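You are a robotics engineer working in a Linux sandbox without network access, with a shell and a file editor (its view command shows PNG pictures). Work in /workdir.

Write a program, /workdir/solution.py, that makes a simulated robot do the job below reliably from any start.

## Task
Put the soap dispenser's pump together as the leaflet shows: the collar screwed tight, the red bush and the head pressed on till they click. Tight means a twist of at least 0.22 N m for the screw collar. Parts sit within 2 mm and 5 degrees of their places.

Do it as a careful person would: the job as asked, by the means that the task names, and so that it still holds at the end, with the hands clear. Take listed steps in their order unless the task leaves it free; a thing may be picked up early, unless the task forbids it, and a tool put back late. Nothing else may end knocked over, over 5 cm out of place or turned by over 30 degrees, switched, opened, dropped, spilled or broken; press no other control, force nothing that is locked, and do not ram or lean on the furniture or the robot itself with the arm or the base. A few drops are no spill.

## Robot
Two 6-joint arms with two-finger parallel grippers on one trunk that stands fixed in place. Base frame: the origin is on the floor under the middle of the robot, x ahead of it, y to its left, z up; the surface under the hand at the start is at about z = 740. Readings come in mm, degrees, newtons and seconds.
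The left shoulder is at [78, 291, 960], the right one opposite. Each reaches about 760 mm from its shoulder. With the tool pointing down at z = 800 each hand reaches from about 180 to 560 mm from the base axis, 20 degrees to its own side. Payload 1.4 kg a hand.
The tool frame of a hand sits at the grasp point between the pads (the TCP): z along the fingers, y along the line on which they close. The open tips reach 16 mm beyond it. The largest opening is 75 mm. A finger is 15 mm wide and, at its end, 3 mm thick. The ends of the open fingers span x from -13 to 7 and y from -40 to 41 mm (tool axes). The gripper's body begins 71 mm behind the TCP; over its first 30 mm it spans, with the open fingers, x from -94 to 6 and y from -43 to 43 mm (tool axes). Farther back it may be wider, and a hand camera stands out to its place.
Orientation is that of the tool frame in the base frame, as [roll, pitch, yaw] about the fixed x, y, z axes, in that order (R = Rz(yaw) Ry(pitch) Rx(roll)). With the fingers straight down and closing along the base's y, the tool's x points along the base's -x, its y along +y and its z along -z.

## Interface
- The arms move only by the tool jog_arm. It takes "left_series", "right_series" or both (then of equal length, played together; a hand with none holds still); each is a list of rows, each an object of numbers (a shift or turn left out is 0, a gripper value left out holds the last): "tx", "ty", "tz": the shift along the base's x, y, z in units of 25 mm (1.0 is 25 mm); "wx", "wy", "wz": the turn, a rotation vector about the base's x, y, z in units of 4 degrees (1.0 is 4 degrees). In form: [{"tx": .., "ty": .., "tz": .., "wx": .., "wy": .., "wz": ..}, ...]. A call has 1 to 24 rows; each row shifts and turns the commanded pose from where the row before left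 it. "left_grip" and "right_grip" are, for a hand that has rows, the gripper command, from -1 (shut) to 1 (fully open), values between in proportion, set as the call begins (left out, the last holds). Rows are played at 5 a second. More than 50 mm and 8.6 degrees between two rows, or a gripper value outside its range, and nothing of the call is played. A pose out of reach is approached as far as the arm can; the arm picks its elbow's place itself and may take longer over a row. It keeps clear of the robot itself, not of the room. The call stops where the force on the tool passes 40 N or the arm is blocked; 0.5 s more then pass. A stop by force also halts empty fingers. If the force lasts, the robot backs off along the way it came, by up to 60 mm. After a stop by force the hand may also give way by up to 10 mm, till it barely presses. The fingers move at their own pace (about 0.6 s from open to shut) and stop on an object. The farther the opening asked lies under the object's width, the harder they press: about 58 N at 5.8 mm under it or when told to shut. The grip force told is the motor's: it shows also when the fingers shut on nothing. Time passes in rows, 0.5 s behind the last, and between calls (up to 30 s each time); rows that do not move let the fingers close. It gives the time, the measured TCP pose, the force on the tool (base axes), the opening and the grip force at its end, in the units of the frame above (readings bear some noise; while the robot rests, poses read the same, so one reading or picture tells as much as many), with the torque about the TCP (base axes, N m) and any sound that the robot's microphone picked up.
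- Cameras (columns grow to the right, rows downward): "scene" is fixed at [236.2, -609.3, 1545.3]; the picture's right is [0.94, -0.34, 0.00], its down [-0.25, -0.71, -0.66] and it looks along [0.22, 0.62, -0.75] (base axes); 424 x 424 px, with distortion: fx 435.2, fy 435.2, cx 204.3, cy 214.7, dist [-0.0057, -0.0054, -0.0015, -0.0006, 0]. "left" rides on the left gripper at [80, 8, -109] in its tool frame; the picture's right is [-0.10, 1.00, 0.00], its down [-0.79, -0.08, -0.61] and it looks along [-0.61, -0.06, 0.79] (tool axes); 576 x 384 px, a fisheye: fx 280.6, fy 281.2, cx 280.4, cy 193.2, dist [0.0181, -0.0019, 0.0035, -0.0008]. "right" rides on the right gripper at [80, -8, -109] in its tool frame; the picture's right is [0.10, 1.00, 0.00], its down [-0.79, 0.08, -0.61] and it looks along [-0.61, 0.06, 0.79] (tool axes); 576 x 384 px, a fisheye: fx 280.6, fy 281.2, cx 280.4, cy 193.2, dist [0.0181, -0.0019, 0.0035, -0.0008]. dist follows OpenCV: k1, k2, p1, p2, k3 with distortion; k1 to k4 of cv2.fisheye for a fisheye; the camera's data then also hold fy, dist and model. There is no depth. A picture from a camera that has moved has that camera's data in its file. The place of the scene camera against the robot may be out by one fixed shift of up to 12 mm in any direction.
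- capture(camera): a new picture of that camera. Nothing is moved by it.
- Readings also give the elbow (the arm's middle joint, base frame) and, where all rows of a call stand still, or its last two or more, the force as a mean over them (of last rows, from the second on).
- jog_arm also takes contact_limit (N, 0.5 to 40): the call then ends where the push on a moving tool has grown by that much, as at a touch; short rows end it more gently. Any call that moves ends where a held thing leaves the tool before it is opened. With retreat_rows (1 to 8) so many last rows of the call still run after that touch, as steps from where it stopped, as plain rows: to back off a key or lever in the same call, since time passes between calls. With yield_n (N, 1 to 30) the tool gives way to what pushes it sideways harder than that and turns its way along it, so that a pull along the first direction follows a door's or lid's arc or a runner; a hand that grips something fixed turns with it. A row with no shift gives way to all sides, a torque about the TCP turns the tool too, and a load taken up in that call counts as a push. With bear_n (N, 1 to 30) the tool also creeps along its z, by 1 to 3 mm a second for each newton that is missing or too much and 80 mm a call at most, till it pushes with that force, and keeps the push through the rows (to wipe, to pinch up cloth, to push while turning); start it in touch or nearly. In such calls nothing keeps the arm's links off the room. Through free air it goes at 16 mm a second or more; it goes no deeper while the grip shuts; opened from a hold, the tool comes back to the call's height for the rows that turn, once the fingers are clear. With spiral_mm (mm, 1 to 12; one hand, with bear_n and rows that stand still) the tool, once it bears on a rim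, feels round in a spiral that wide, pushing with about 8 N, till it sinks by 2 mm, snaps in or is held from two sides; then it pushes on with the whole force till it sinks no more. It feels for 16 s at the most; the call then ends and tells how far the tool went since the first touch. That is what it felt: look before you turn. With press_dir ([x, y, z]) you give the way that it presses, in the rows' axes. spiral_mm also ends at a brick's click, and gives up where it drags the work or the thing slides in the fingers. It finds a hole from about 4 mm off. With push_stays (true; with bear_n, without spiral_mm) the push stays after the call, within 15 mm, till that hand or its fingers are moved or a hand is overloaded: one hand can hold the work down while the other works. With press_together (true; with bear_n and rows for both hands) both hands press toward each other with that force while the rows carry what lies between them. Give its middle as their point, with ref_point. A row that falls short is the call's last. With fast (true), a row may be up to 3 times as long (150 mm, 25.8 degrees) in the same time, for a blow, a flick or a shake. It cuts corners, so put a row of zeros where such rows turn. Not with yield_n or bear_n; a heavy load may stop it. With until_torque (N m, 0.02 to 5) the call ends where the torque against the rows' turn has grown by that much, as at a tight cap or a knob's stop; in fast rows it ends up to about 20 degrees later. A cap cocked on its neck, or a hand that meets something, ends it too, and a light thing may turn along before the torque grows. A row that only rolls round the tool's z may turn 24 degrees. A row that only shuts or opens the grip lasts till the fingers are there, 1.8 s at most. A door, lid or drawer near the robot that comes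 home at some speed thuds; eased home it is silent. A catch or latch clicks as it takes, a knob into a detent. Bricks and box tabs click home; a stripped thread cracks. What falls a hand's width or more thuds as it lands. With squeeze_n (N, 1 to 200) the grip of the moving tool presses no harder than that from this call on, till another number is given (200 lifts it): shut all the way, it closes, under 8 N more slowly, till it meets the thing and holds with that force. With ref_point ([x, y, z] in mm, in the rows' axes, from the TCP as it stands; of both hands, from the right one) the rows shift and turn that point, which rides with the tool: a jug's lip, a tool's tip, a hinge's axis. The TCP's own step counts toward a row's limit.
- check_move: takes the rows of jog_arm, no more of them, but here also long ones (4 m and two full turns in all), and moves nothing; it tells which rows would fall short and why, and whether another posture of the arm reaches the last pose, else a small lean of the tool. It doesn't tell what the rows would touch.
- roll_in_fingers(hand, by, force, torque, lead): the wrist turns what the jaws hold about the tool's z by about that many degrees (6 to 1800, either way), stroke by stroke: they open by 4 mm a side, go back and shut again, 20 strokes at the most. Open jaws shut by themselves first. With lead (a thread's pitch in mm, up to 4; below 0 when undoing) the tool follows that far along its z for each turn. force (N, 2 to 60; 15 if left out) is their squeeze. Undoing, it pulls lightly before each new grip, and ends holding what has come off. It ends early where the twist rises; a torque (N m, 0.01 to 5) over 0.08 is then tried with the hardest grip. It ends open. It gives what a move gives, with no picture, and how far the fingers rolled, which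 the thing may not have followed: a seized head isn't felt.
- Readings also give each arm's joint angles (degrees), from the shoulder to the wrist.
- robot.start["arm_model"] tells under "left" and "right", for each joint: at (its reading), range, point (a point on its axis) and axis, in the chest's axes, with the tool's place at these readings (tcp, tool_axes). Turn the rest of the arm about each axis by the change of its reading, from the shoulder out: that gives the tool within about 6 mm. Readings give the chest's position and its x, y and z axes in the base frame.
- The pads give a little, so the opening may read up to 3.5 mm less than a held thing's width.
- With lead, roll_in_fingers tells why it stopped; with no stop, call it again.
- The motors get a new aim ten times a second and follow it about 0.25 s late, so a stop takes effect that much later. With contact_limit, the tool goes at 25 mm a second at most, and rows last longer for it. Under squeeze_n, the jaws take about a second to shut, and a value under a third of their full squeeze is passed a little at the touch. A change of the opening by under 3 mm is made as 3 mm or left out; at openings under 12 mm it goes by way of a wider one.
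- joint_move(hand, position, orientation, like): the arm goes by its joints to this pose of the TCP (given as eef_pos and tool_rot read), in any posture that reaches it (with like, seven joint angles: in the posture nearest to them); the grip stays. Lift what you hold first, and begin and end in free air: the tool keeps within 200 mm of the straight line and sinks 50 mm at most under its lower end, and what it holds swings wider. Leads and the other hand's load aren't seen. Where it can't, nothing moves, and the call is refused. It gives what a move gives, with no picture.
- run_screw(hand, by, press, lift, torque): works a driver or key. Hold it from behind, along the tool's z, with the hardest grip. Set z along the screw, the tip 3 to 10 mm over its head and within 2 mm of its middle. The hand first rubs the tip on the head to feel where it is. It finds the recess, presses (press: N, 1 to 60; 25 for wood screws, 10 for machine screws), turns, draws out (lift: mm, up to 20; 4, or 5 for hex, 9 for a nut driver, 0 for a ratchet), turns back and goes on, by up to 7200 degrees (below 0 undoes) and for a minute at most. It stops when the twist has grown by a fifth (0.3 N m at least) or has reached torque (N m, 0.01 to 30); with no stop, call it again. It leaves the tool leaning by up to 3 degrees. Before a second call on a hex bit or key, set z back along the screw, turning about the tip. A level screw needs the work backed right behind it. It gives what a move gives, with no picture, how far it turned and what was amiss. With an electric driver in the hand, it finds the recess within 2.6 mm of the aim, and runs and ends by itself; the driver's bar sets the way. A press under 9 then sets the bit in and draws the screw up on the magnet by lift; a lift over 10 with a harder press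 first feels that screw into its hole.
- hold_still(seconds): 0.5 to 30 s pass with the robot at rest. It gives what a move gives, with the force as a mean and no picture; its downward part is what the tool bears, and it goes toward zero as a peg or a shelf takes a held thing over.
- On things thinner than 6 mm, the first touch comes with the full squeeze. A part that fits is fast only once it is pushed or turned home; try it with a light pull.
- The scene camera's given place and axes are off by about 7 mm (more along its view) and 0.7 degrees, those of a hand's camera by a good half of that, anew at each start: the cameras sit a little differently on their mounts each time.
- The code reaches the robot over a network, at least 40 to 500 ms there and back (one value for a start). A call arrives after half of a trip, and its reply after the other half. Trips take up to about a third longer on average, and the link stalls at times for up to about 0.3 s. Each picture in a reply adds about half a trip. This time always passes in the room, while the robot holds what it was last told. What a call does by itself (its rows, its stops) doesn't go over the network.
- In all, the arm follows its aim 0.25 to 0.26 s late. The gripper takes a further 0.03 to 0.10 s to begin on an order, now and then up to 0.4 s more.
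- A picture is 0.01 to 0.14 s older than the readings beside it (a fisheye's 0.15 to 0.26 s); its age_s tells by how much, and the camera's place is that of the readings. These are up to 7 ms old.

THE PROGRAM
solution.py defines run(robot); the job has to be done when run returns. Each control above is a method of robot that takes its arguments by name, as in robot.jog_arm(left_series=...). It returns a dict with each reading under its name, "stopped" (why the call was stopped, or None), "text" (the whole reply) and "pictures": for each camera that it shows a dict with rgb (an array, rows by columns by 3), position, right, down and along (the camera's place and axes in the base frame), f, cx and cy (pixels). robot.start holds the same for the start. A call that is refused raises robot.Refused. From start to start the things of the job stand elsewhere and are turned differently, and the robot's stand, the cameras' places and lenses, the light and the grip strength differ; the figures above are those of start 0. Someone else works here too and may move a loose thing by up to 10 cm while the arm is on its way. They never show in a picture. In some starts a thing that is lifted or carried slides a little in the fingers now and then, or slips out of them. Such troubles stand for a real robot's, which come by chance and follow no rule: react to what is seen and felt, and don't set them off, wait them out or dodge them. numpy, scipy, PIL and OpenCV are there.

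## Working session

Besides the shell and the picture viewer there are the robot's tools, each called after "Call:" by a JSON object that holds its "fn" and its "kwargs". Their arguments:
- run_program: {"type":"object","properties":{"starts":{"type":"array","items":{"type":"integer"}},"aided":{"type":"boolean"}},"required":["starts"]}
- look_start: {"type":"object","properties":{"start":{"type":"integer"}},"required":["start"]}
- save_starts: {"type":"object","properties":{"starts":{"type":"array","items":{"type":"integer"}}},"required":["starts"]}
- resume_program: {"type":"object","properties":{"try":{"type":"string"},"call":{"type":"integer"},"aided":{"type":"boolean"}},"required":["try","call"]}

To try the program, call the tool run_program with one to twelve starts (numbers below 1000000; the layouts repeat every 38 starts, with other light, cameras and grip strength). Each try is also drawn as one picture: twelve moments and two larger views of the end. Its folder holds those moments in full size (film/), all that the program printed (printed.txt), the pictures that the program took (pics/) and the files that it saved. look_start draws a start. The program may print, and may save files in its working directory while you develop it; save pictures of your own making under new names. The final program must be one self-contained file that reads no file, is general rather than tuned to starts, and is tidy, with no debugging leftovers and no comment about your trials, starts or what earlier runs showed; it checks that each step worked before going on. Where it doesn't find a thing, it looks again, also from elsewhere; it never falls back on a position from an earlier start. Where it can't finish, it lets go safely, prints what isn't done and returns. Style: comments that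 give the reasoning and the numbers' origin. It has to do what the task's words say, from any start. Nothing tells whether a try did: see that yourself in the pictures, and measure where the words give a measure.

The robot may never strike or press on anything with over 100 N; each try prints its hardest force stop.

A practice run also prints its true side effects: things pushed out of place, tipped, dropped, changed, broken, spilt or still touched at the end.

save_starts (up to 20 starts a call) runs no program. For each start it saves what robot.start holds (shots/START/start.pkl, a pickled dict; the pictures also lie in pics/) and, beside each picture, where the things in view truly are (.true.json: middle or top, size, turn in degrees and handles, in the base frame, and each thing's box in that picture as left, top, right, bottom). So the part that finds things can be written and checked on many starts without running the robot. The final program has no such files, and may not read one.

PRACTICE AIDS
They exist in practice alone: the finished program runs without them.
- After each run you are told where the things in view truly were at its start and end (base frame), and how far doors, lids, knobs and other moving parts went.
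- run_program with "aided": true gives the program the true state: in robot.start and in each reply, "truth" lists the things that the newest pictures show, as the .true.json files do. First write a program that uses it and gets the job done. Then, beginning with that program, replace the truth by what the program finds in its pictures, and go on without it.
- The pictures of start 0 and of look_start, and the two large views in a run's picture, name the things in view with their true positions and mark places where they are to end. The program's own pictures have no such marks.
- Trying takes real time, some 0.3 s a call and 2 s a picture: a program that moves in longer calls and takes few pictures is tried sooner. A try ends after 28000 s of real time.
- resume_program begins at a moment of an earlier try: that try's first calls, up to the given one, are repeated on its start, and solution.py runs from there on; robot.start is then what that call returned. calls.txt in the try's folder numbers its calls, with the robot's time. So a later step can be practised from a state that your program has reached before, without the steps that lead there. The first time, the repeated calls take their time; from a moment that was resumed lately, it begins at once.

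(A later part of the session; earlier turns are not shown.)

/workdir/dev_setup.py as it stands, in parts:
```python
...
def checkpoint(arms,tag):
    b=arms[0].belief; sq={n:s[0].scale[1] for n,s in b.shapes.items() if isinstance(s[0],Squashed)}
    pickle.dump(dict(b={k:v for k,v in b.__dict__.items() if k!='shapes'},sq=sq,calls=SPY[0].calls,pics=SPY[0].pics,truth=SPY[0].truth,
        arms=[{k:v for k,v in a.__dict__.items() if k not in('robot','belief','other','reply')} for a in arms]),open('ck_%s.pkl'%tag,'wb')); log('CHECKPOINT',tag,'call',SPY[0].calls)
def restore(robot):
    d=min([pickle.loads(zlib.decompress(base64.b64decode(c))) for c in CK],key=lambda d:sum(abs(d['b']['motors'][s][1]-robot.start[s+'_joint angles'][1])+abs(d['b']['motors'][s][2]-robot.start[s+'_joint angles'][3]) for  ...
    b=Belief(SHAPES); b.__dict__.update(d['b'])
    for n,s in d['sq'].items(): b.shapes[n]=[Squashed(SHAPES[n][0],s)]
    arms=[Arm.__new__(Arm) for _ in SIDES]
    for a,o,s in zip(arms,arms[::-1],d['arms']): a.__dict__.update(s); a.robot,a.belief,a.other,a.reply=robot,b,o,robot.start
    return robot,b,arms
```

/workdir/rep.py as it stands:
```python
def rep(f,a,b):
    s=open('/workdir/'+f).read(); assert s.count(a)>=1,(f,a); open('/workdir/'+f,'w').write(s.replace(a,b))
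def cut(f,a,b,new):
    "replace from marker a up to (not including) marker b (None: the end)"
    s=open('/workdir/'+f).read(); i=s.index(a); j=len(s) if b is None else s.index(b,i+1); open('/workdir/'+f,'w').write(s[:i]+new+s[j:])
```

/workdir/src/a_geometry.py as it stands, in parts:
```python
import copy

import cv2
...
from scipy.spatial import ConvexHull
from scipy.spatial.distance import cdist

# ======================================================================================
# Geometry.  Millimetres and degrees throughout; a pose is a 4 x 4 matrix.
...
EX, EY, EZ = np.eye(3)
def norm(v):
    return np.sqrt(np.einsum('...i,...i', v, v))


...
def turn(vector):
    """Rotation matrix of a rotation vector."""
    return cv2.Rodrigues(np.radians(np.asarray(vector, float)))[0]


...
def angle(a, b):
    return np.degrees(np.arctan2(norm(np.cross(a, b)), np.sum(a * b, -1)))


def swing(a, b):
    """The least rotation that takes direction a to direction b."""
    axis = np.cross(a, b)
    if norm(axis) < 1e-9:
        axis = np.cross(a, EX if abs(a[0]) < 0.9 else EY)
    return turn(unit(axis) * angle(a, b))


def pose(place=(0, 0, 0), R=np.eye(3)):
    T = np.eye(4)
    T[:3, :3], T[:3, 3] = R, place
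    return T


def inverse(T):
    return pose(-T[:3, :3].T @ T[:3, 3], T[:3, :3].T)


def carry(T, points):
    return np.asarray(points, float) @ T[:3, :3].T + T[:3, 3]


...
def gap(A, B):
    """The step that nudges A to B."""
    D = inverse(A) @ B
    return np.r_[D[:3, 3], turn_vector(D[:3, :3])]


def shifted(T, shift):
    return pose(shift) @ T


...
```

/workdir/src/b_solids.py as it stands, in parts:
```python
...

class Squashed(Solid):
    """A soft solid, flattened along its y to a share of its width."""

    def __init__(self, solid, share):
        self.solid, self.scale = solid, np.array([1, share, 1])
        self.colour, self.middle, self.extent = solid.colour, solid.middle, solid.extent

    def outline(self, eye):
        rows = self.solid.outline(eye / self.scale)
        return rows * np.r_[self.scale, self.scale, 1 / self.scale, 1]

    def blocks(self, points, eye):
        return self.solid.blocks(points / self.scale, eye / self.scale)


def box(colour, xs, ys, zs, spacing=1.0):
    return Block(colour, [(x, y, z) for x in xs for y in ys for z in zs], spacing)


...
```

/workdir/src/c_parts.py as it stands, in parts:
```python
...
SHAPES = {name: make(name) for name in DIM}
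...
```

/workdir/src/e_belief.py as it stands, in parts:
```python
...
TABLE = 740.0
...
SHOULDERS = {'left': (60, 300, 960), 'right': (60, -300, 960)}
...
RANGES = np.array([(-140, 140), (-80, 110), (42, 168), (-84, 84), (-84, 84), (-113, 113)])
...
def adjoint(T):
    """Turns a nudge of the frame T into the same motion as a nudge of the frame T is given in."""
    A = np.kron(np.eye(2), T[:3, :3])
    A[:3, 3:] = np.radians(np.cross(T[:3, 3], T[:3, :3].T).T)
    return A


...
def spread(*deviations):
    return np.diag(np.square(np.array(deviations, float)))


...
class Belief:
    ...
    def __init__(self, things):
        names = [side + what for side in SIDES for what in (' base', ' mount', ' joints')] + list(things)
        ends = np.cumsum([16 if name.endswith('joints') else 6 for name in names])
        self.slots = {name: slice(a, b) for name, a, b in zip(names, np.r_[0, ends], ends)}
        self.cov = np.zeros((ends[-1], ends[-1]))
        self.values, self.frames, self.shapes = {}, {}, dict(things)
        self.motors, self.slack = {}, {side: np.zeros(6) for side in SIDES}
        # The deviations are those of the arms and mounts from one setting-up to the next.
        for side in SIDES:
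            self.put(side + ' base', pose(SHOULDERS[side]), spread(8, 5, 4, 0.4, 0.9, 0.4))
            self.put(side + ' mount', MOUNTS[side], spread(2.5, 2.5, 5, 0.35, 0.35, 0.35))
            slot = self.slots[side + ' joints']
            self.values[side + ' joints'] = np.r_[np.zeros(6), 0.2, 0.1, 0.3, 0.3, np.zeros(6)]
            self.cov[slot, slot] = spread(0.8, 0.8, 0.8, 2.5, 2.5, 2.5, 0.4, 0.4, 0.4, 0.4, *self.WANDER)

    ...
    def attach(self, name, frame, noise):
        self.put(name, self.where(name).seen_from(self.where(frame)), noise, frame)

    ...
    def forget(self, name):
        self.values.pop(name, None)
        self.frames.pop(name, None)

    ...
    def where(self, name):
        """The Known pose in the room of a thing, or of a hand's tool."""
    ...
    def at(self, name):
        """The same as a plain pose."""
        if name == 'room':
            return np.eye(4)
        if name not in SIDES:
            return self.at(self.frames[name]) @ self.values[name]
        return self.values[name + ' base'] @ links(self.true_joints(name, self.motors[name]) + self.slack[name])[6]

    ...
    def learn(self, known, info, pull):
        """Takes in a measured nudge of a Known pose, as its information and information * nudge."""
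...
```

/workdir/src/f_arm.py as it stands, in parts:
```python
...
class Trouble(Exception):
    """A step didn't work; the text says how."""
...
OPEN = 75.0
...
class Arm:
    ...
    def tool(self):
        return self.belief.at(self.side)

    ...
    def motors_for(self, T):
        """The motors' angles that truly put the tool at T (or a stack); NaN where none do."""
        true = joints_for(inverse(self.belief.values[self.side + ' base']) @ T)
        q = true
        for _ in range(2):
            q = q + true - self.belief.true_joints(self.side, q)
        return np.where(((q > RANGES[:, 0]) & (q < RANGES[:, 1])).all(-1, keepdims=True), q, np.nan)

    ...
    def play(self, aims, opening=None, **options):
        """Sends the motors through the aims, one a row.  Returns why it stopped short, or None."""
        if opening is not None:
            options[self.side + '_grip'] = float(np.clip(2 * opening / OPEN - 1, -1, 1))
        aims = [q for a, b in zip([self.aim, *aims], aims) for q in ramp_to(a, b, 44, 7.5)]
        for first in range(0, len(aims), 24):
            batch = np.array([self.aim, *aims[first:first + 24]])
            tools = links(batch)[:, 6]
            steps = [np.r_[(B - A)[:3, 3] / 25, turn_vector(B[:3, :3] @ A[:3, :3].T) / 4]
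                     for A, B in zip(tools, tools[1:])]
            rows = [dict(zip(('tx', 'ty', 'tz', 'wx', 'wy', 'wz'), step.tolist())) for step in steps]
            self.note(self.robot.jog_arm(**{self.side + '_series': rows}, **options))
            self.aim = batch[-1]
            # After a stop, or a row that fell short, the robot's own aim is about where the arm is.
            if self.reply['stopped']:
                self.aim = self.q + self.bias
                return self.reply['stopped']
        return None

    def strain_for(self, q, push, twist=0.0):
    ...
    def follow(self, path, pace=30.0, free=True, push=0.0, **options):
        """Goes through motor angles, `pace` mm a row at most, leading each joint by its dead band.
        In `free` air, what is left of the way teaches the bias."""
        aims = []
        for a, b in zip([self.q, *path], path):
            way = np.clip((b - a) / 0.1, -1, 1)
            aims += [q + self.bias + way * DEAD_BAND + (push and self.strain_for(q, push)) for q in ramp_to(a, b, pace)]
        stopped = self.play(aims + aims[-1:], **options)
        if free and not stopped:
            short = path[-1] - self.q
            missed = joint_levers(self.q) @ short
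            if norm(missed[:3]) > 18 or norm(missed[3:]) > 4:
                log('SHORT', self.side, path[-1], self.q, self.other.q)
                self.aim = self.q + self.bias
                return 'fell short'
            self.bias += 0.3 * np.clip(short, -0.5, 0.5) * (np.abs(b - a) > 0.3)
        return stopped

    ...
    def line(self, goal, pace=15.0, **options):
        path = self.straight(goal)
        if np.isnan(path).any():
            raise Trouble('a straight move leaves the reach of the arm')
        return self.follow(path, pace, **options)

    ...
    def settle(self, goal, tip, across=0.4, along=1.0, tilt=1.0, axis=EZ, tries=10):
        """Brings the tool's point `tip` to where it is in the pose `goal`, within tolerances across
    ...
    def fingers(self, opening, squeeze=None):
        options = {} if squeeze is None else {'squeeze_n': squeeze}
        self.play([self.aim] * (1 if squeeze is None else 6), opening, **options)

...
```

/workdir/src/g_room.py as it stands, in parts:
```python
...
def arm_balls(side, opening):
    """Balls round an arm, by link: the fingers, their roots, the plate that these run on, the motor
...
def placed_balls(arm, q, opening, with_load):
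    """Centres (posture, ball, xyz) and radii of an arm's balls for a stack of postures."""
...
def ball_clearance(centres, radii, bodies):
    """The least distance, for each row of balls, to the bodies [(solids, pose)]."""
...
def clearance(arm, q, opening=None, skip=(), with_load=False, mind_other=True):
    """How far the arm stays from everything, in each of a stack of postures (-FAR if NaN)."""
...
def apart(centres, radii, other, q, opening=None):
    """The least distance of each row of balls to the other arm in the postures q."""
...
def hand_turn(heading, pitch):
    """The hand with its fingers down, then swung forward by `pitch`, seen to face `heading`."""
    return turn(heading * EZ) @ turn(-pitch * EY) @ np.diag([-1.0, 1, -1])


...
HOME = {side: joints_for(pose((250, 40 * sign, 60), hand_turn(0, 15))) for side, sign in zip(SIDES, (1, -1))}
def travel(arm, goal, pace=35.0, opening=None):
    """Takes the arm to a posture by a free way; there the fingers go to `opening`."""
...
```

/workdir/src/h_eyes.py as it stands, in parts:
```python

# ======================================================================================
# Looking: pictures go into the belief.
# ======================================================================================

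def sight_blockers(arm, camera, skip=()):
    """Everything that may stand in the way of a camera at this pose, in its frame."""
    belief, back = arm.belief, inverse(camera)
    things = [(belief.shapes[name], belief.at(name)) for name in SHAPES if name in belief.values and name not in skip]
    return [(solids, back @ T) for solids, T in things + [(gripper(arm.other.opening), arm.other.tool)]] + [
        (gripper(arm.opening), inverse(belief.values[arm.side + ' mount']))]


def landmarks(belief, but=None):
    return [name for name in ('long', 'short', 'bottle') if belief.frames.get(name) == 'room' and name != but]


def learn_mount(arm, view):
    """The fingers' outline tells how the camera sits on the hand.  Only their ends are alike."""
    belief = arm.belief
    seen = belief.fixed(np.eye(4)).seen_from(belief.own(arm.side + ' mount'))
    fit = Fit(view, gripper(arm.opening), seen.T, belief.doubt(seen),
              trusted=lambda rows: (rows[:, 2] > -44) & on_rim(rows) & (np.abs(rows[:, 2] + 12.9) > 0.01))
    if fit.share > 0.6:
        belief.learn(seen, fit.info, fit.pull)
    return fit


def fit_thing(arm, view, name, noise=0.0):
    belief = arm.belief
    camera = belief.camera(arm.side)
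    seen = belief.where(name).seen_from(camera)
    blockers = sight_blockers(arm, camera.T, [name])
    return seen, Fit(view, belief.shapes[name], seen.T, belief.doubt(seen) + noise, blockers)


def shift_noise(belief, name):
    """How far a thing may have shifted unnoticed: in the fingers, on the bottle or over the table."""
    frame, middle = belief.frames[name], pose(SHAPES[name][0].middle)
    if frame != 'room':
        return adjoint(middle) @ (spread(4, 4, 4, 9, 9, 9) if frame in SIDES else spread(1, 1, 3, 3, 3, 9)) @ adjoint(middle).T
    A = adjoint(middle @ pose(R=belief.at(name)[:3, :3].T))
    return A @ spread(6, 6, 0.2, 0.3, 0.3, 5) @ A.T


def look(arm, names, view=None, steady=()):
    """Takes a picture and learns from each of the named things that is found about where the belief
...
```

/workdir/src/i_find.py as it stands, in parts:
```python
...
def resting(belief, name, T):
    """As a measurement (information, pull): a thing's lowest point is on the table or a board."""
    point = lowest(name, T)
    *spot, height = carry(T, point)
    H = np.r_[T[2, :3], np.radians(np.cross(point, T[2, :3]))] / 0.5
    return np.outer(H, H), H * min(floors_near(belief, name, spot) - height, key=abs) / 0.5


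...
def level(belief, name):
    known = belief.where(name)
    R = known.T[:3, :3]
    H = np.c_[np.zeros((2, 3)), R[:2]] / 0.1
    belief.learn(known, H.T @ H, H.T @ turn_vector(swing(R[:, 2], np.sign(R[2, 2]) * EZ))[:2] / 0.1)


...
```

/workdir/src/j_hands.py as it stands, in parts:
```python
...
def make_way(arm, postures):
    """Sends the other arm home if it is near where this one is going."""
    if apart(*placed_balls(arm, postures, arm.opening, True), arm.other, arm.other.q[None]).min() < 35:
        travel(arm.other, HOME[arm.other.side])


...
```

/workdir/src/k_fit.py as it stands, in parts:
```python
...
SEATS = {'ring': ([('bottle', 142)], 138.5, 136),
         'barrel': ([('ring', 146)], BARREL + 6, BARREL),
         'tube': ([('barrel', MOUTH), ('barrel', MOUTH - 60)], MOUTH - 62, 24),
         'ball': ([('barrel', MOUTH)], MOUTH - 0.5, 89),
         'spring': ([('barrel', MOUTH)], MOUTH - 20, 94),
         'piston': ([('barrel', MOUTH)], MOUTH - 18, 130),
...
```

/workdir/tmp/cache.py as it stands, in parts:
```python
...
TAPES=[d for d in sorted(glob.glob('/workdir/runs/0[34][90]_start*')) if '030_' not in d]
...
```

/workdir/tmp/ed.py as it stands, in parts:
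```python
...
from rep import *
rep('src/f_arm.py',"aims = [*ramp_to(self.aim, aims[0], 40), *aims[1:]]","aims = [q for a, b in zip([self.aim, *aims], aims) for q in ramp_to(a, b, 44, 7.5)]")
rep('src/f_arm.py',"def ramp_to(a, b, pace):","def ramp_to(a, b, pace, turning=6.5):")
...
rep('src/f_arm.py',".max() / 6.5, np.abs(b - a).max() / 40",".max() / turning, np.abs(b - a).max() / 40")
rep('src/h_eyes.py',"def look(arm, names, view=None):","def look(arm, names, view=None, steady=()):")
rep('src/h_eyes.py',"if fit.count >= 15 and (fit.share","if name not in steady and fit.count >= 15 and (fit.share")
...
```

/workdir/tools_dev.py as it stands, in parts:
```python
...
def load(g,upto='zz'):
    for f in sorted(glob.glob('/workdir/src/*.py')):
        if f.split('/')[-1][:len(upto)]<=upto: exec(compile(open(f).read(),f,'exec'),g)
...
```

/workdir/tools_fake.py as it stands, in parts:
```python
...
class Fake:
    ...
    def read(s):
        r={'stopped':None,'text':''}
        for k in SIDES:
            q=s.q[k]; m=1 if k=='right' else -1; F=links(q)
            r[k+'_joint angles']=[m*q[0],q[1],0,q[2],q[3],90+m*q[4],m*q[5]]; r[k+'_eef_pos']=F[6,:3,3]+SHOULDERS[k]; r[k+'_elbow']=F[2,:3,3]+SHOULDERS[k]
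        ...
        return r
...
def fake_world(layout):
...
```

```bash
cd /workdir; export OMP_NUM_THREADS=1; python3 - <<'E'
from rep import *
rep('src/f_arm.py','"""Sends the motors through the aims, one a row.  Returns why it stopped short, or None."""','"""Sends the motors through the aims, one a row.  Returns whether `until_torque` stopped it;\n        any other stop is a trouble."""')
rep('src/f_arm.py','''                return self.reply['stopped']
        return None
''','''                if 'torque grew' in self.reply['stopped']:
                    return True
                raise Trouble(self.reply['stopped'].split(';')[0])
        return False
''')
rep('src/f_arm.py',"        if free and not stopped:\n","        if free:\n")
rep('src/f_arm.py',"                return 'fell short'\n","                raise Trouble('the %s arm fell short of its aim' % self.side)\n")
open('src/j_hands.py','w').write('''

# ======================================================================================
# Taking a thing up, passing it from hand to hand, and setting it down.
# ======================================================================================

# How a thing is held to be put in: the height on it that the fingertips come down to, its width
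# there, and the squeeze in N.  The rubber ring would go oval, so it is taken by its wall.
HOLDS = {'bottle': (127, 32, 40), 'ring': (6.3, 7, 12), 'barrel': (65, 31.5, 12),
         'tube': (63, 16, 12), 'ball': (2, 12, 8), 'spring': (22, 17, 12),
         'piston': (52, 9, 20), 'bush': (7.5, 21, 30), 'collar': (8, 41, 20), 'head': (13, 32, 30)}
WALL = 12.5         # from the ring's axis to the middle of the fingers
# What lies on its side or upside down is first taken from its foot, so that the top stays free for
# the other hand: the heights that the fingertips may come up to, and the width there.
SPARES = {'bottle': [(75, 60)], 'ring': [(8.4, 7)], 'barrel': [(45, 21.6), (20, 21.6)], 'tube': [(45, 6)],
          'spring': [(17, 17)], 'piston': [(36, 9)], 'bush': [(10, 21), (5, 16)], 'collar': [(10, 41)],
          'head': [(10, 16)], 'ball': []}
HOVER = 35.0
STEEPEST = 42       # the most that the fingers may lean from a part's axis while it is put in

Grip = collections.namedtuple('Grip', 'cost arm T width opening')


def hand_on(floor, heading, pitch, aside=0):
    """The tool's pose, in a part's frame, with the lowest corner of the fingertips at `floor`.
    The corner is set off from the part's axis so that the axis crosses the pads."""
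    R = hand_turn(heading, pitch)
    corner, sign = ((7, 0, 15.1), -1) if pitch >= 0 else ((-6, 0, 15.1), 1)
    off = sign * np.interp(abs(pitch), (0, 45, 90), (6, 0, -4))
    return pose(turn(heading * EZ) @ (off, aside, floor) - R @ corner, R)


def grips_on(name, floor, pitches, best, heading=0):
    """Tool poses all round a part, and a cost for how far each one's pitch is from the best."""
    options = np.array([(heading + h, pitch, aside) for h in range(0, 360, 15) for pitch in pitches
                        for aside in ((WALL, -WALL) if name == 'ring' else (0,))])
    return np.array([hand_on(floor, *option) for option in options]), np.abs(np.abs(options[:, 1] - 5) + 5 - best) / 15


def backed(T, distance):
    """Tool poses drawn back along the fingers."""
    return T @ pose(-distance * EZ)


def hand_balls(side, opening, T):
    balls = arm_balls(side, opening)[6]
    return np.einsum('nij,mj->nmi', T[:, :3, :3], balls[:, :3]) + T[:, None, :3, 3], balls[:, 3]


def openings_for(name, grips, width):
    """Openings to come in with, widest first, each with the grips in which the fingers then pass the
    part's own flanges and spout, and close on nothing else."""
    def passes(opening, back):
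        return ball_clearance(*hand_balls('left', opening, backed(grips, back)), [(SHAPES[name], np.eye(4))]) > 0.2

    closes = name == 'ring' or passes(width + 3, 0)
    return [(width + play, closes & np.all([passes(width + play, back) for back in (0, 6, 14)], 0)) for play in (14, 8, 4.5)]


def strain(q):
    """A cost that grows as the wrist leaves its middle and the joints near their ends."""
    margin = np.minimum(q - RANGES[:, 0], RANGES[:, 1] - q).min(-1)
    return np.nan_to_num(np.abs(q[..., 4]) / 20 + np.abs(q[..., 5]) / 60 + np.maximum(12 - margin, 0) / 3, nan=np.inf)


def rise_for(name):
    """How far a thing must rise to come free: the tube's stem is 60 mm deep in its holder."""
    return 72 if name == 'tube' else HOVER


def rate_grips(arms, name, grips, costs, width):
    """Those of the grips with which a hand can get at a thing and lift it, best first."""
    T, rated = arms[0].belief.at(name), []
    openings = openings_for(name, grips, width)
    for arm in arms:
        stages = [backed(T @ grips, back) for back in (0, 6, 18, HOVER)] + [shifted(T @ grips, up * EZ) for up in (15, rise_for(name))]
        q = np.array([arm.motors_for(stage) for stage in stages])
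        cost = costs + strain(q).max(0) + norm(T[:2, 3] - SHOULDERS[arm.side][:2]) / 200
        for k, (opening, passes) in enumerate(openings):
            some = np.flatnonzero(passes & np.isfinite(cost))
            room = np.array([clearance(arm, stage[some], opening, [name], mind_other=False) for stage in q])
            tight = np.maximum(6 - room[1:].min(0), 0) + 2 * np.maximum(1.5 - room[0], 0)
            rated += [Grip(cost[i] + 1.5 * k + more, arm, grips[i], width, opening)
                      for i, more, least in zip(some, tight, room.min(0)) if least > 0.3]
    return sorted(rated, key=lambda grip: grip.cost)


def choose_grip(arms, name):
    """A grip in which the thing can be put in, or else one from which the other hand can take it."""
    belief, (floor, width, _) = arms[0].belief, HOLDS[name]
    uphill = np.degrees(np.arctan2(*belief.at(name)[2, 1::-1]))
    direct = rate_grips(arms, name, *grips_on(name, floor, range(-35, STEEPEST, 10), 15, uphill), width)
    if direct and direct[0].cost < 14:
        return direct[0]
    spares = []
    for top, width in SPARES[name]:
        grips, costs = grips_on(name, -top, range(-90, 91, 10), 0, -uphill)
        spares += rate_grips(arms, name, pose(R=turn(180 * EX)) @ grips, 0 * costs, width)
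    rated, tried = [(grip.cost, grip) for grip in direct[:1]], []
    for grip in sorted(spares, key=lambda grip: grip.cost):
        if len(tried) < 25 and len(rated) < 8 and all(angle(grip.T[:3, 2], T[:3, 2]) > 8 or arm is not grip.arm for arm, T in tried):
            tried.append((grip.arm, grip.T))
            rated += [(grip.cost + 5 + taken.cost, grip) for taken, _ in meetings(grip.arm, name, grip.T, grip.width)[:1]]
    if not rated:
        raise Trouble('no hand can get at the ' + name)
    return min(rated, key=lambda pair: pair[0])[1]


def clasp(arm, name):
    """The shut fingers leave a thing as it was, but for bringing its axis to their middle.  The
    ring's wall is pinched where it is soft, and the ring tips by up to 13 degrees."""
    belief, held = arm.belief, inverse(arm.tool) @ arm.belief.at(name)
    height = carry(inverse(held), 11 * EZ)[2]
    A = adjoint(inverse(held) @ pose(carry(held, height * EZ)))
    noise = spread(1, 2, 1.5, 8, 4, 5) if name == 'ring' else spread(0.3, 4, 0.3, 5, 1.5, 5)
    belief.attach(name, arm.side, A @ noise @ A.T)
    arm.load = name
    if name != 'ring':
        middle = belief.own(name) @ pose(height * EZ)
        across = middle.T[1, :3]
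        H = np.array([np.r_[across, 0, 0, 0] / 0.15, np.r_[0, 0, 0, np.cross(EZ, across)] / 1.0])
        belief.learn(middle, H.T @ H, -H.T @ (middle.T[1, 3] / 0.15, np.degrees(across[2]) / 1.0))


def grasp(name, grip):
    """Comes in along the fingers, looking on the way, and shuts them on the thing."""
    arm, belief = grip.arm, grip.arm.belief
    log('grasp', name, arm.side, 'cost %.1f' % grip.cost, 'opening', grip.opening, 'pitch %.0f' % angle(-grip.T[:3, 2], EZ))
    arm.fingers(grip.opening)
    travel(arm, arm.motors_for(backed(belief.at(name) @ grip.T, HOVER)))
    planned = belief.at(name)
    for back in (14, 0):
        found = look(arm, [name] + landmarks(belief, name))[name]
        if not found or norm(gap(planned, belief.at(name))[:3]) > 12:
            raise Trouble('the %s is not where it was' % name)
        arm.line(backed(belief.at(name) @ grip.T, back))
    look(arm, [name])
    ok = arm.settle(belief.at(name) @ grip.T, 13 * EZ, across=1.0, along=0.7, tilt=2.5, axis=belief.at(name)[:3, 2])
    log('   at grip', ok, gap(arm.tool, belief.at(name) @ grip.T))
    arm.fingers(0, HOLDS[name][2])
    log('   shut', arm.opening, arm.reply[arm.side + '_grasp_force'])
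    # The pads give, so the opening reads up to 3.5 mm less than the width.
    if not -4 < arm.opening - grip.width < 2.5:
        arm.fingers(grip.opening)
        raise Trouble('the fingers did not close on the ' + name)
    clasp(arm, name)


def check_load(arm):
    if not look(arm, [arm.load])[arm.load]:
        raise Trouble('the %s is not in the fingers as it should be' % arm.load)


def pick(arms, name):
    """Takes a thing from where it is.  Returns the arm that holds it."""
    grip = choose_grip(arms, name)
    arm = grip.arm
    make_way(arm, arm.motors_for(np.array([backed(arm.belief.at(name) @ grip.T, back) for back in (0, HOVER)])))
    grasp(name, grip)
    arm.line(shifted(arm.tool, rise_for(name) * EZ))
    check_load(arm)
    log('   in hand', gap(inverse(grip.T), arm.belief.values[name]), arm.opening)
    return arm


def fingertips(arm):
    """The height on the load that the fingers come down to."""
    corners = [(x, y * (arm.opening / 2 + 1), 15.1) for x in (7, -6) for y in (1, -1)]
    return carry(inverse(arm.belief.values[arm.load]), corners)[:, 2].min()


def held_well(arm):
    lean = angle(-arm.belief.values[arm.load][:3, 2], EZ)
    return arm.load == 'ball' or lean < STEEPEST + 8 and fingertips(arm) > HOLDS[arm.load][0] - 5


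def meetings(giver, name, given, width):
    """Ways for the other hand to take a part that the giver holds with its tool at `given` in the
    part's frame: a list of (the taker's Grip, the giver's posture), empty if there is none."""
    taker, (floor, taken_width, _) = giver.other, HOLDS[name]
    grips, costs = grips_on(name, floor, (0, 15, 30), 15, np.degrees(np.arctan2(*given[1::-1, 1])))

    def hand_gaps(own, other):
        centres, radii = hand_balls(taker.side, own[0], backed(grips, own[1]))
        theirs, sizes = hand_balls(giver.side, other[0], backed(given[None], other[1]))
        return ((cdist(centres.reshape(-1, 3), theirs[0]) - sizes).min(1).reshape(len(grips), -1) - radii).min(1)

    # How the two hands clear each other depends on the grips alone: as the taker comes in and
    # shuts, and as the giver opens and leaves.
    shut = np.min([hand_gaps((taken_width, 0), other) for other in ((width, 0), (width + 7, 0), (width + 7, 15))], 0)
    options = []
    for k, (opening, passes) in enumerate(openings_for(name, grips, taken_width)):
        gaps = np.min([shut] + [hand_gaps((opening, back), (width, 0)) for back in (0, 12, HOVER)], 0)
        options += [Grip(costs[i] + k + 2 * max(5 - gaps[i], 0), taker, grips[i], taken_width, opening)
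                    for i in np.flatnonzero(passes & (gaps > 1))]
    options = sorted(options, key=lambda grip: grip.cost)[:16]
    if not options:
        return []

    # Where they meet is drawn by lot from the space in front of the robot, low places preferred.
    lot = np.random.default_rng(0)
    parts = np.tile(np.eye(4), (12000, 1, 1))
    parts[:, :3, :3] = Rotation.random(len(parts), lot).as_matrix()
    parts[:, :3, 3] = lot.uniform((300, -130, 850), (520, 130, 1020), (len(parts), 3))
    q = np.array([giver.motors_for(backed(parts @ given, back)) for back in (0, HOVER)])
    own = strain(q).max(0) + (parts[:, 2, 3] - 850) / 100
    some = np.argsort(own)[:min(800, np.isfinite(own).sum())]
    theirs = np.array([[taker.motors_for(backed(parts[some] @ grip.T, back)) for grip in options] for back in (0, HOVER)])
    cost = own[some] + strain(theirs).max(0) + [[grip.cost] for grip in options]
    for k, i in zip(*np.unravel_index(np.argsort(cost, None)[:min(300, np.isfinite(cost).sum())], cost.shape)):
        grip, postures = options[k], q[:, some[i]]
        room = min(clearance(arm, stages, OPEN, [name], mind_other=False).min() for arm, stages in ((giver, postures), (taker, theirs[:, k, i])))
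        if room > 20 and apart(*placed_balls(taker, theirs[:, k, i], grip.opening, False), giver, postures[:1], width).min() > 1:
            return [(grip._replace(cost=cost[k, i]), postures[0])]
    return []


def hand_over(giver):
    """Passes the load to the other hand, which takes it the right way round."""
    name, taker = giver.load, giver.other
    ways = meetings(giver, name, inverse(giver.belief.values[name]), giver.opening + 1)
    if not ways:
        raise Trouble('the other hand cannot take the ' + name)
    grip, posture = ways[0]
    make_way(giver, posture[None])
    travel(giver, posture, 25)
    check_load(giver)
    grasp(name, grip)
    giver.load = None
    giver.fingers(giver.opening + 8)
    giver.line(backed(giver.tool, HOVER))
    check_load(taker)
    log('   in hand', gap(inverse(grip.T), taker.belief.values[name]), taker.opening)
    travel(giver, HOME[giver.side])
    return taker


def upright_at(arm, R, point):
    """The tool's pose nearest to the rotation R that holds the load upright with its foot at a point."""
    held = arm.belief.values[arm.load]
    R = swing(R @ held[:3, 2], EZ) @ R
    return pose(point - R @ held[:3, 3], R)


def choose_heading(arm, point, rise, skip=()):
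    """The hand's best rotation for holding its load upright at a point and `rise` above it."""
    first = upright_at(arm, arm.tool[:3, :3], point)[:3, :3]
    tools = np.array([upright_at(arm, turn(h * EZ) @ first, point) for h in range(0, 360, 6)])
    q = np.array([arm.motors_for(shifted(tools, up * EZ)) for up in (0, rise)])
    room = np.min([clearance(arm, stage, skip=skip, mind_other=False) for stage in q], 0)
    cost = np.where(room > 3, strain(q).max(0) + np.maximum(12 - room, 0) / 3, np.inf)
    if not np.isfinite(cost.min()):
        raise Trouble('the %s arm cannot bring the %s there' % (arm.side, arm.load))
    return tools[cost.argmin(), :3, :3]


def release(arm, frame, noise, rise=HOVER):
    arm.belief.attach(arm.load, frame, noise)
    play, arm.load = 7 if arm.load == 'ring' else 10, None
    arm.fingers(arm.opening + play)
    arm.line(shifted(arm.tool, rise * EZ))


def set_down(arm, spot):
    """Stands the load on the table."""
    belief, name, point = arm.belief, arm.load, np.r_[spot, TABLE]
    R = choose_heading(arm, point, HOVER, [name])
    above = arm.motors_for(upright_at(arm, R, point + HOVER * EZ))
    make_way(arm, above[None])
    travel(arm, above, 25)
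    look(arm, [name] + landmarks(belief))
    arm.line(upright_at(arm, R, point + 6 * EZ))
    arm.settle(upright_at(arm, R, point + 4 * EZ), belief.values[name][:3, 3], across=5, along=2, tilt=1)
    arm.line(upright_at(arm, R, point - 5 * EZ), 3, free=False)
    log('   down', belief.at(name)[:3, 3], arm.force)
    release(arm, 'room', spread(3, 3, 2, 2, 2, 2))
    level(belief, name)
    belief.learn(belief.where(name), *resting(belief, name, belief.at(name)))
    if not look(arm, [name])[name]:
        raise Trouble('the %s did not stay where it was put' % name)
''')
rep('src/a_geometry.py','import copy\n','import collections\nimport copy\n')
rep('src/a_geometry.py','from scipy.spatial.distance import cdist\n','from scipy.spatial.distance import cdist\nfrom scipy.spatial.transform import Rotation\n')
cut('src/b_solids.py','class Squashed','def box(','')
for f in ('src/h_eyes.py',): 
    rep(f,'belief.shapes[name]','SHAPES[name]')
rep('src/e_belief.py',"self.values, self.frames, self.shapes = {}, {}, dict(things)","self.values, self.frames = {}, {}")
rep('dev_setup.py',"sq={n:s[0].scale[1] for n,s in b.shapes.items() if isinstance(s[0],Squashed)}","sq={}")
rep('dev_setup.py',"    for n,s in d['sq'].items(): b.shapes[n]=[Squashed(SHAPES[n][0],s)]\n","")
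E
grep -n "shapes" src/*.py
cat > tmp/g1.py <<'E'
"grip plans on the surveyed worlds"
exec(open('/workdir/tmp/cache.py').read())
log=lambda *a:0
for d in TAPES[int(sys.argv[1])::2]:
    robot,b,arms=fake_world(0); b.values,b.cov,b.frames=pickle.load(open('/workdir/tmp/all_%s.pkl'%d.split('/')[-1],'rb')); print(d[-8:],end=' '); t0=time.time()
    s=int(d.split('start')[1])%38
    if s in(0,3,14): b.values['bush']=pose(np.r_[b.at('bush')[:2,3],755],turn(180*EX))
    for n in ['bottle',*SEATS]:
        if n not in b.values: continue
        try:
            g=choose_grip(arms,n); p=angle(-g.T[:3,2],EZ); print('%s %s%.0f p%.0f o%d'%(n[:3],g.arm.side[0],g.cost,p,g.opening-g.width),end='')
            if p>50: m=meetings(g.arm,n,g.T,g.width)[0]; print(' >%.1f'%m[0].cost,m[0].opening-m[0].width,end='')
        except Trouble as e: print(n[:3],'NONE',end='')
        print(' |',end=' '); b.forget(n)
    print('%.0fs'%(time.time()-t0),flush=True)
E
(python3 tmp/g1.py 0 > tmp/o0.txt 2>&1 &  python3 tmp/g1.py 1 > tmp/o1.txt 2>&1; wait); cat tmp/o0.txt tmp/o1.txt | sed 's/  */ /g; s/ o14//g; s/ p15//g; s/ | / /g'
```

```text
9_start0 bot NONE rin r3 bar l3 p25 tub r2 bal l2 spr l9 p35 pis r2 p5 bus r3 p140 >8.3 14 col r2 hea l3 p25 14s
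_start10 bot l3 p25 rin r4 p25 bar l2 tub r2 bal l3 spr r3 pis r2 p5 bus l2 col r3 p25 hea l2 5s
_start12 bot r2 rin r2 p5 bar l4 p90 >2.4 14.0 tub r4 p25 spr r3 pis r3 bus l3 col l2 hea l3 11s
_start14 bot r4 p25 rin r4 p35 bar l3 p110 >3.2 14.0 tub r2 bal r4 p35 spr r3 pis r2 p5 bus l3 p140 >8.2 14 col l2 hea r2 p5 18s
_start21 bot l2 rin NONE bar l3 tub r3 bal l5 p35 spr r5 p35 pis r2 bus NONE col r2 hea l5 7s
9_start3 bot r2 rin r2 bar l4 p25 tub r2 bal l2 spr r4 p25 pis r2 bus r3 p130 >7.0 14 col r3 p5 hea l6 p35 11s
_start15 bot l2 rin r2 p5 bar l2 tub r3 p25 bal l4 p25 spr r2 p5 pis r3 p25 bus l2 col r2 p5 hea l5 p25 4s
_start26 bot l2 p5 rin l4 p25 bar l2 tub r2 bal l2 spr r2 p5 pis r2 p5 bus r4 p25 col r2 p5 hea l2 7s
_start32 bot l4 p35 rin l2 bar l3 p90 >1.4 14.0 tub r2 bal l2 spr r2 pis r2 bus l2 col r3 hea l2 14s
_start39 bot r3 p25 rin r2 bar l2 p5 tub r4 p25 bal l3 p25 spr NONE pis r3 bus NONE col r2 p5 hea l3 8s
_start52 bot r4 p25 rin r4 p35 bar l3 p100 >3.1 14.0 tub r2 bal r4 p35 spr r3 pis r2 p5 bus r4 p140 >7.3 14 col l2 p5 hea r3 p5 19s
0_start7 bot l3 p25 rin r4 p35 bar l2 tub r2 bal l3 spr r2 pis r2 bus l3 col r2 p5 hea l2 6s
9_start1 bot r3 p25 rin r2 p5 bar l2 tub r3 p25 bal l3 p25 spr NONE pis r3 bus NONE col r2 p5 hea l3 8s
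_start11 bot r2 rin r4 p25 bar l5 p35 tub r3 p25 bal l4 p35 spr r3 pis r3 bus l4 p35 col r2 hea l5 p130 >4.5 14 10s
_start13 bot l2 rin l3 bar l2 tub r2 bal l3 spr r3 pis r2 bus l2 col l2 p5 hea NONE 6s
_start19 bot l4 p35 rin r4 bar l2 p5 tub r2 bal l2 spr r2 pis r2 p5 bus l3 col r3 hea l3 6s
_start22 bot l7 p35 rin NONE bar l4 p25 tub r2 bal l3 spr l2 pis r2 p5 bus l3 p25 col r2 hea l4 p25 5s
9_start6 bot r3 rin l4 p25 bar l3 p100 >3.1 14.0 tub r2 bal l3 p25 spr r3 pis r2 p5 bus l2 col r2 p5 hea r2 p5 12s
0_start2 bot r2 p5 rin r2 bar r3 p25 tub r2 bal l2 spr r2 p5 pis r2 bus l2 col r5 p35 hea l4 p25 5s
_start29 bot l2 rin NONE bar l2 p5 tub r2 bal l3 spr l3 p25 pis r2 bus l3 col r3 hea l2 6s
_start33 bot r4 p35 rin r2 p5 bar l2 tub r2 bal l2 spr r2 p5 pis r2 bus l3 col r3 hea l2 6s
0_start5 bot r4 p25 rin r3 bar l2 tub r2 bal l2 spr r2 pis r2 bus l3 col r3 p25 hea l2 6s
_start60 bot l8 p35 rin NONE bar l4 p25 tub r2 bal l3 spr l2 pis r2 p5 bus l3 p25 col r2 p5 hea l4 p25 6s
0_start9 bot r2 rin r3 p25 bar r2 tub r2 bal l3 spr r3 p25 pis r2 bus l4 col r4 p35 hea l5 p25 5s
```

```bash
cd /workdir && ls && wc -l src/*.py && cat build.py
```

```text
build.py
dev_hooks.py
dev_setup.py
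exp1.py
exp10.py
exp2.py
exp3.py
exp4.py
exp5.py
exp6.py
exp7.py
exp8.py
exp9.py
lg.sh
ovm.py
pics
rep.py
runs
shots
solution.py
src
start0
tmp
tools_dev.py
tools_fake.py
tools_mont.py
tools_plot.py
tools_rec.py
tools_shape.py
tools_truth.py
v0.py
x0.py
zoom.py
    84 src/a_geometry.py
   152 src/b_solids.py
    64 src/c_parts.py
   256 src/d_view.py
   198 src/e_belief.py
   189 src/f_arm.py
   173 src/g_room.py
   110 src/h_eyes.py
   375 src/i_find.py
   280 src/j_hands.py
   151 src/k_fit.py
   131 src/l_screw.py
  2163 total
import sys,glob,base64,zlib,pickle
s=''.join(open(f).read() for f in sorted(glob.glob('/workdir/src/*.py')))+('\nCK=[]\n' if sys.argv[1:] else '')
for f in sys.argv[1:]:
    if f.endswith('.pkl'):
        raw=open(f,'rb').read(); s+='\nCK.append(%r)\n'%base64.b64encode(zlib.compress(raw)); print(f,'resume at call',pickle.loads(raw)['calls'])
    else: s+=open(f).read()
open('/workdir/solution.py','w').write(s); compile(s,'solution.py','exec'); print(len(s.split('\n')),'lines')
```

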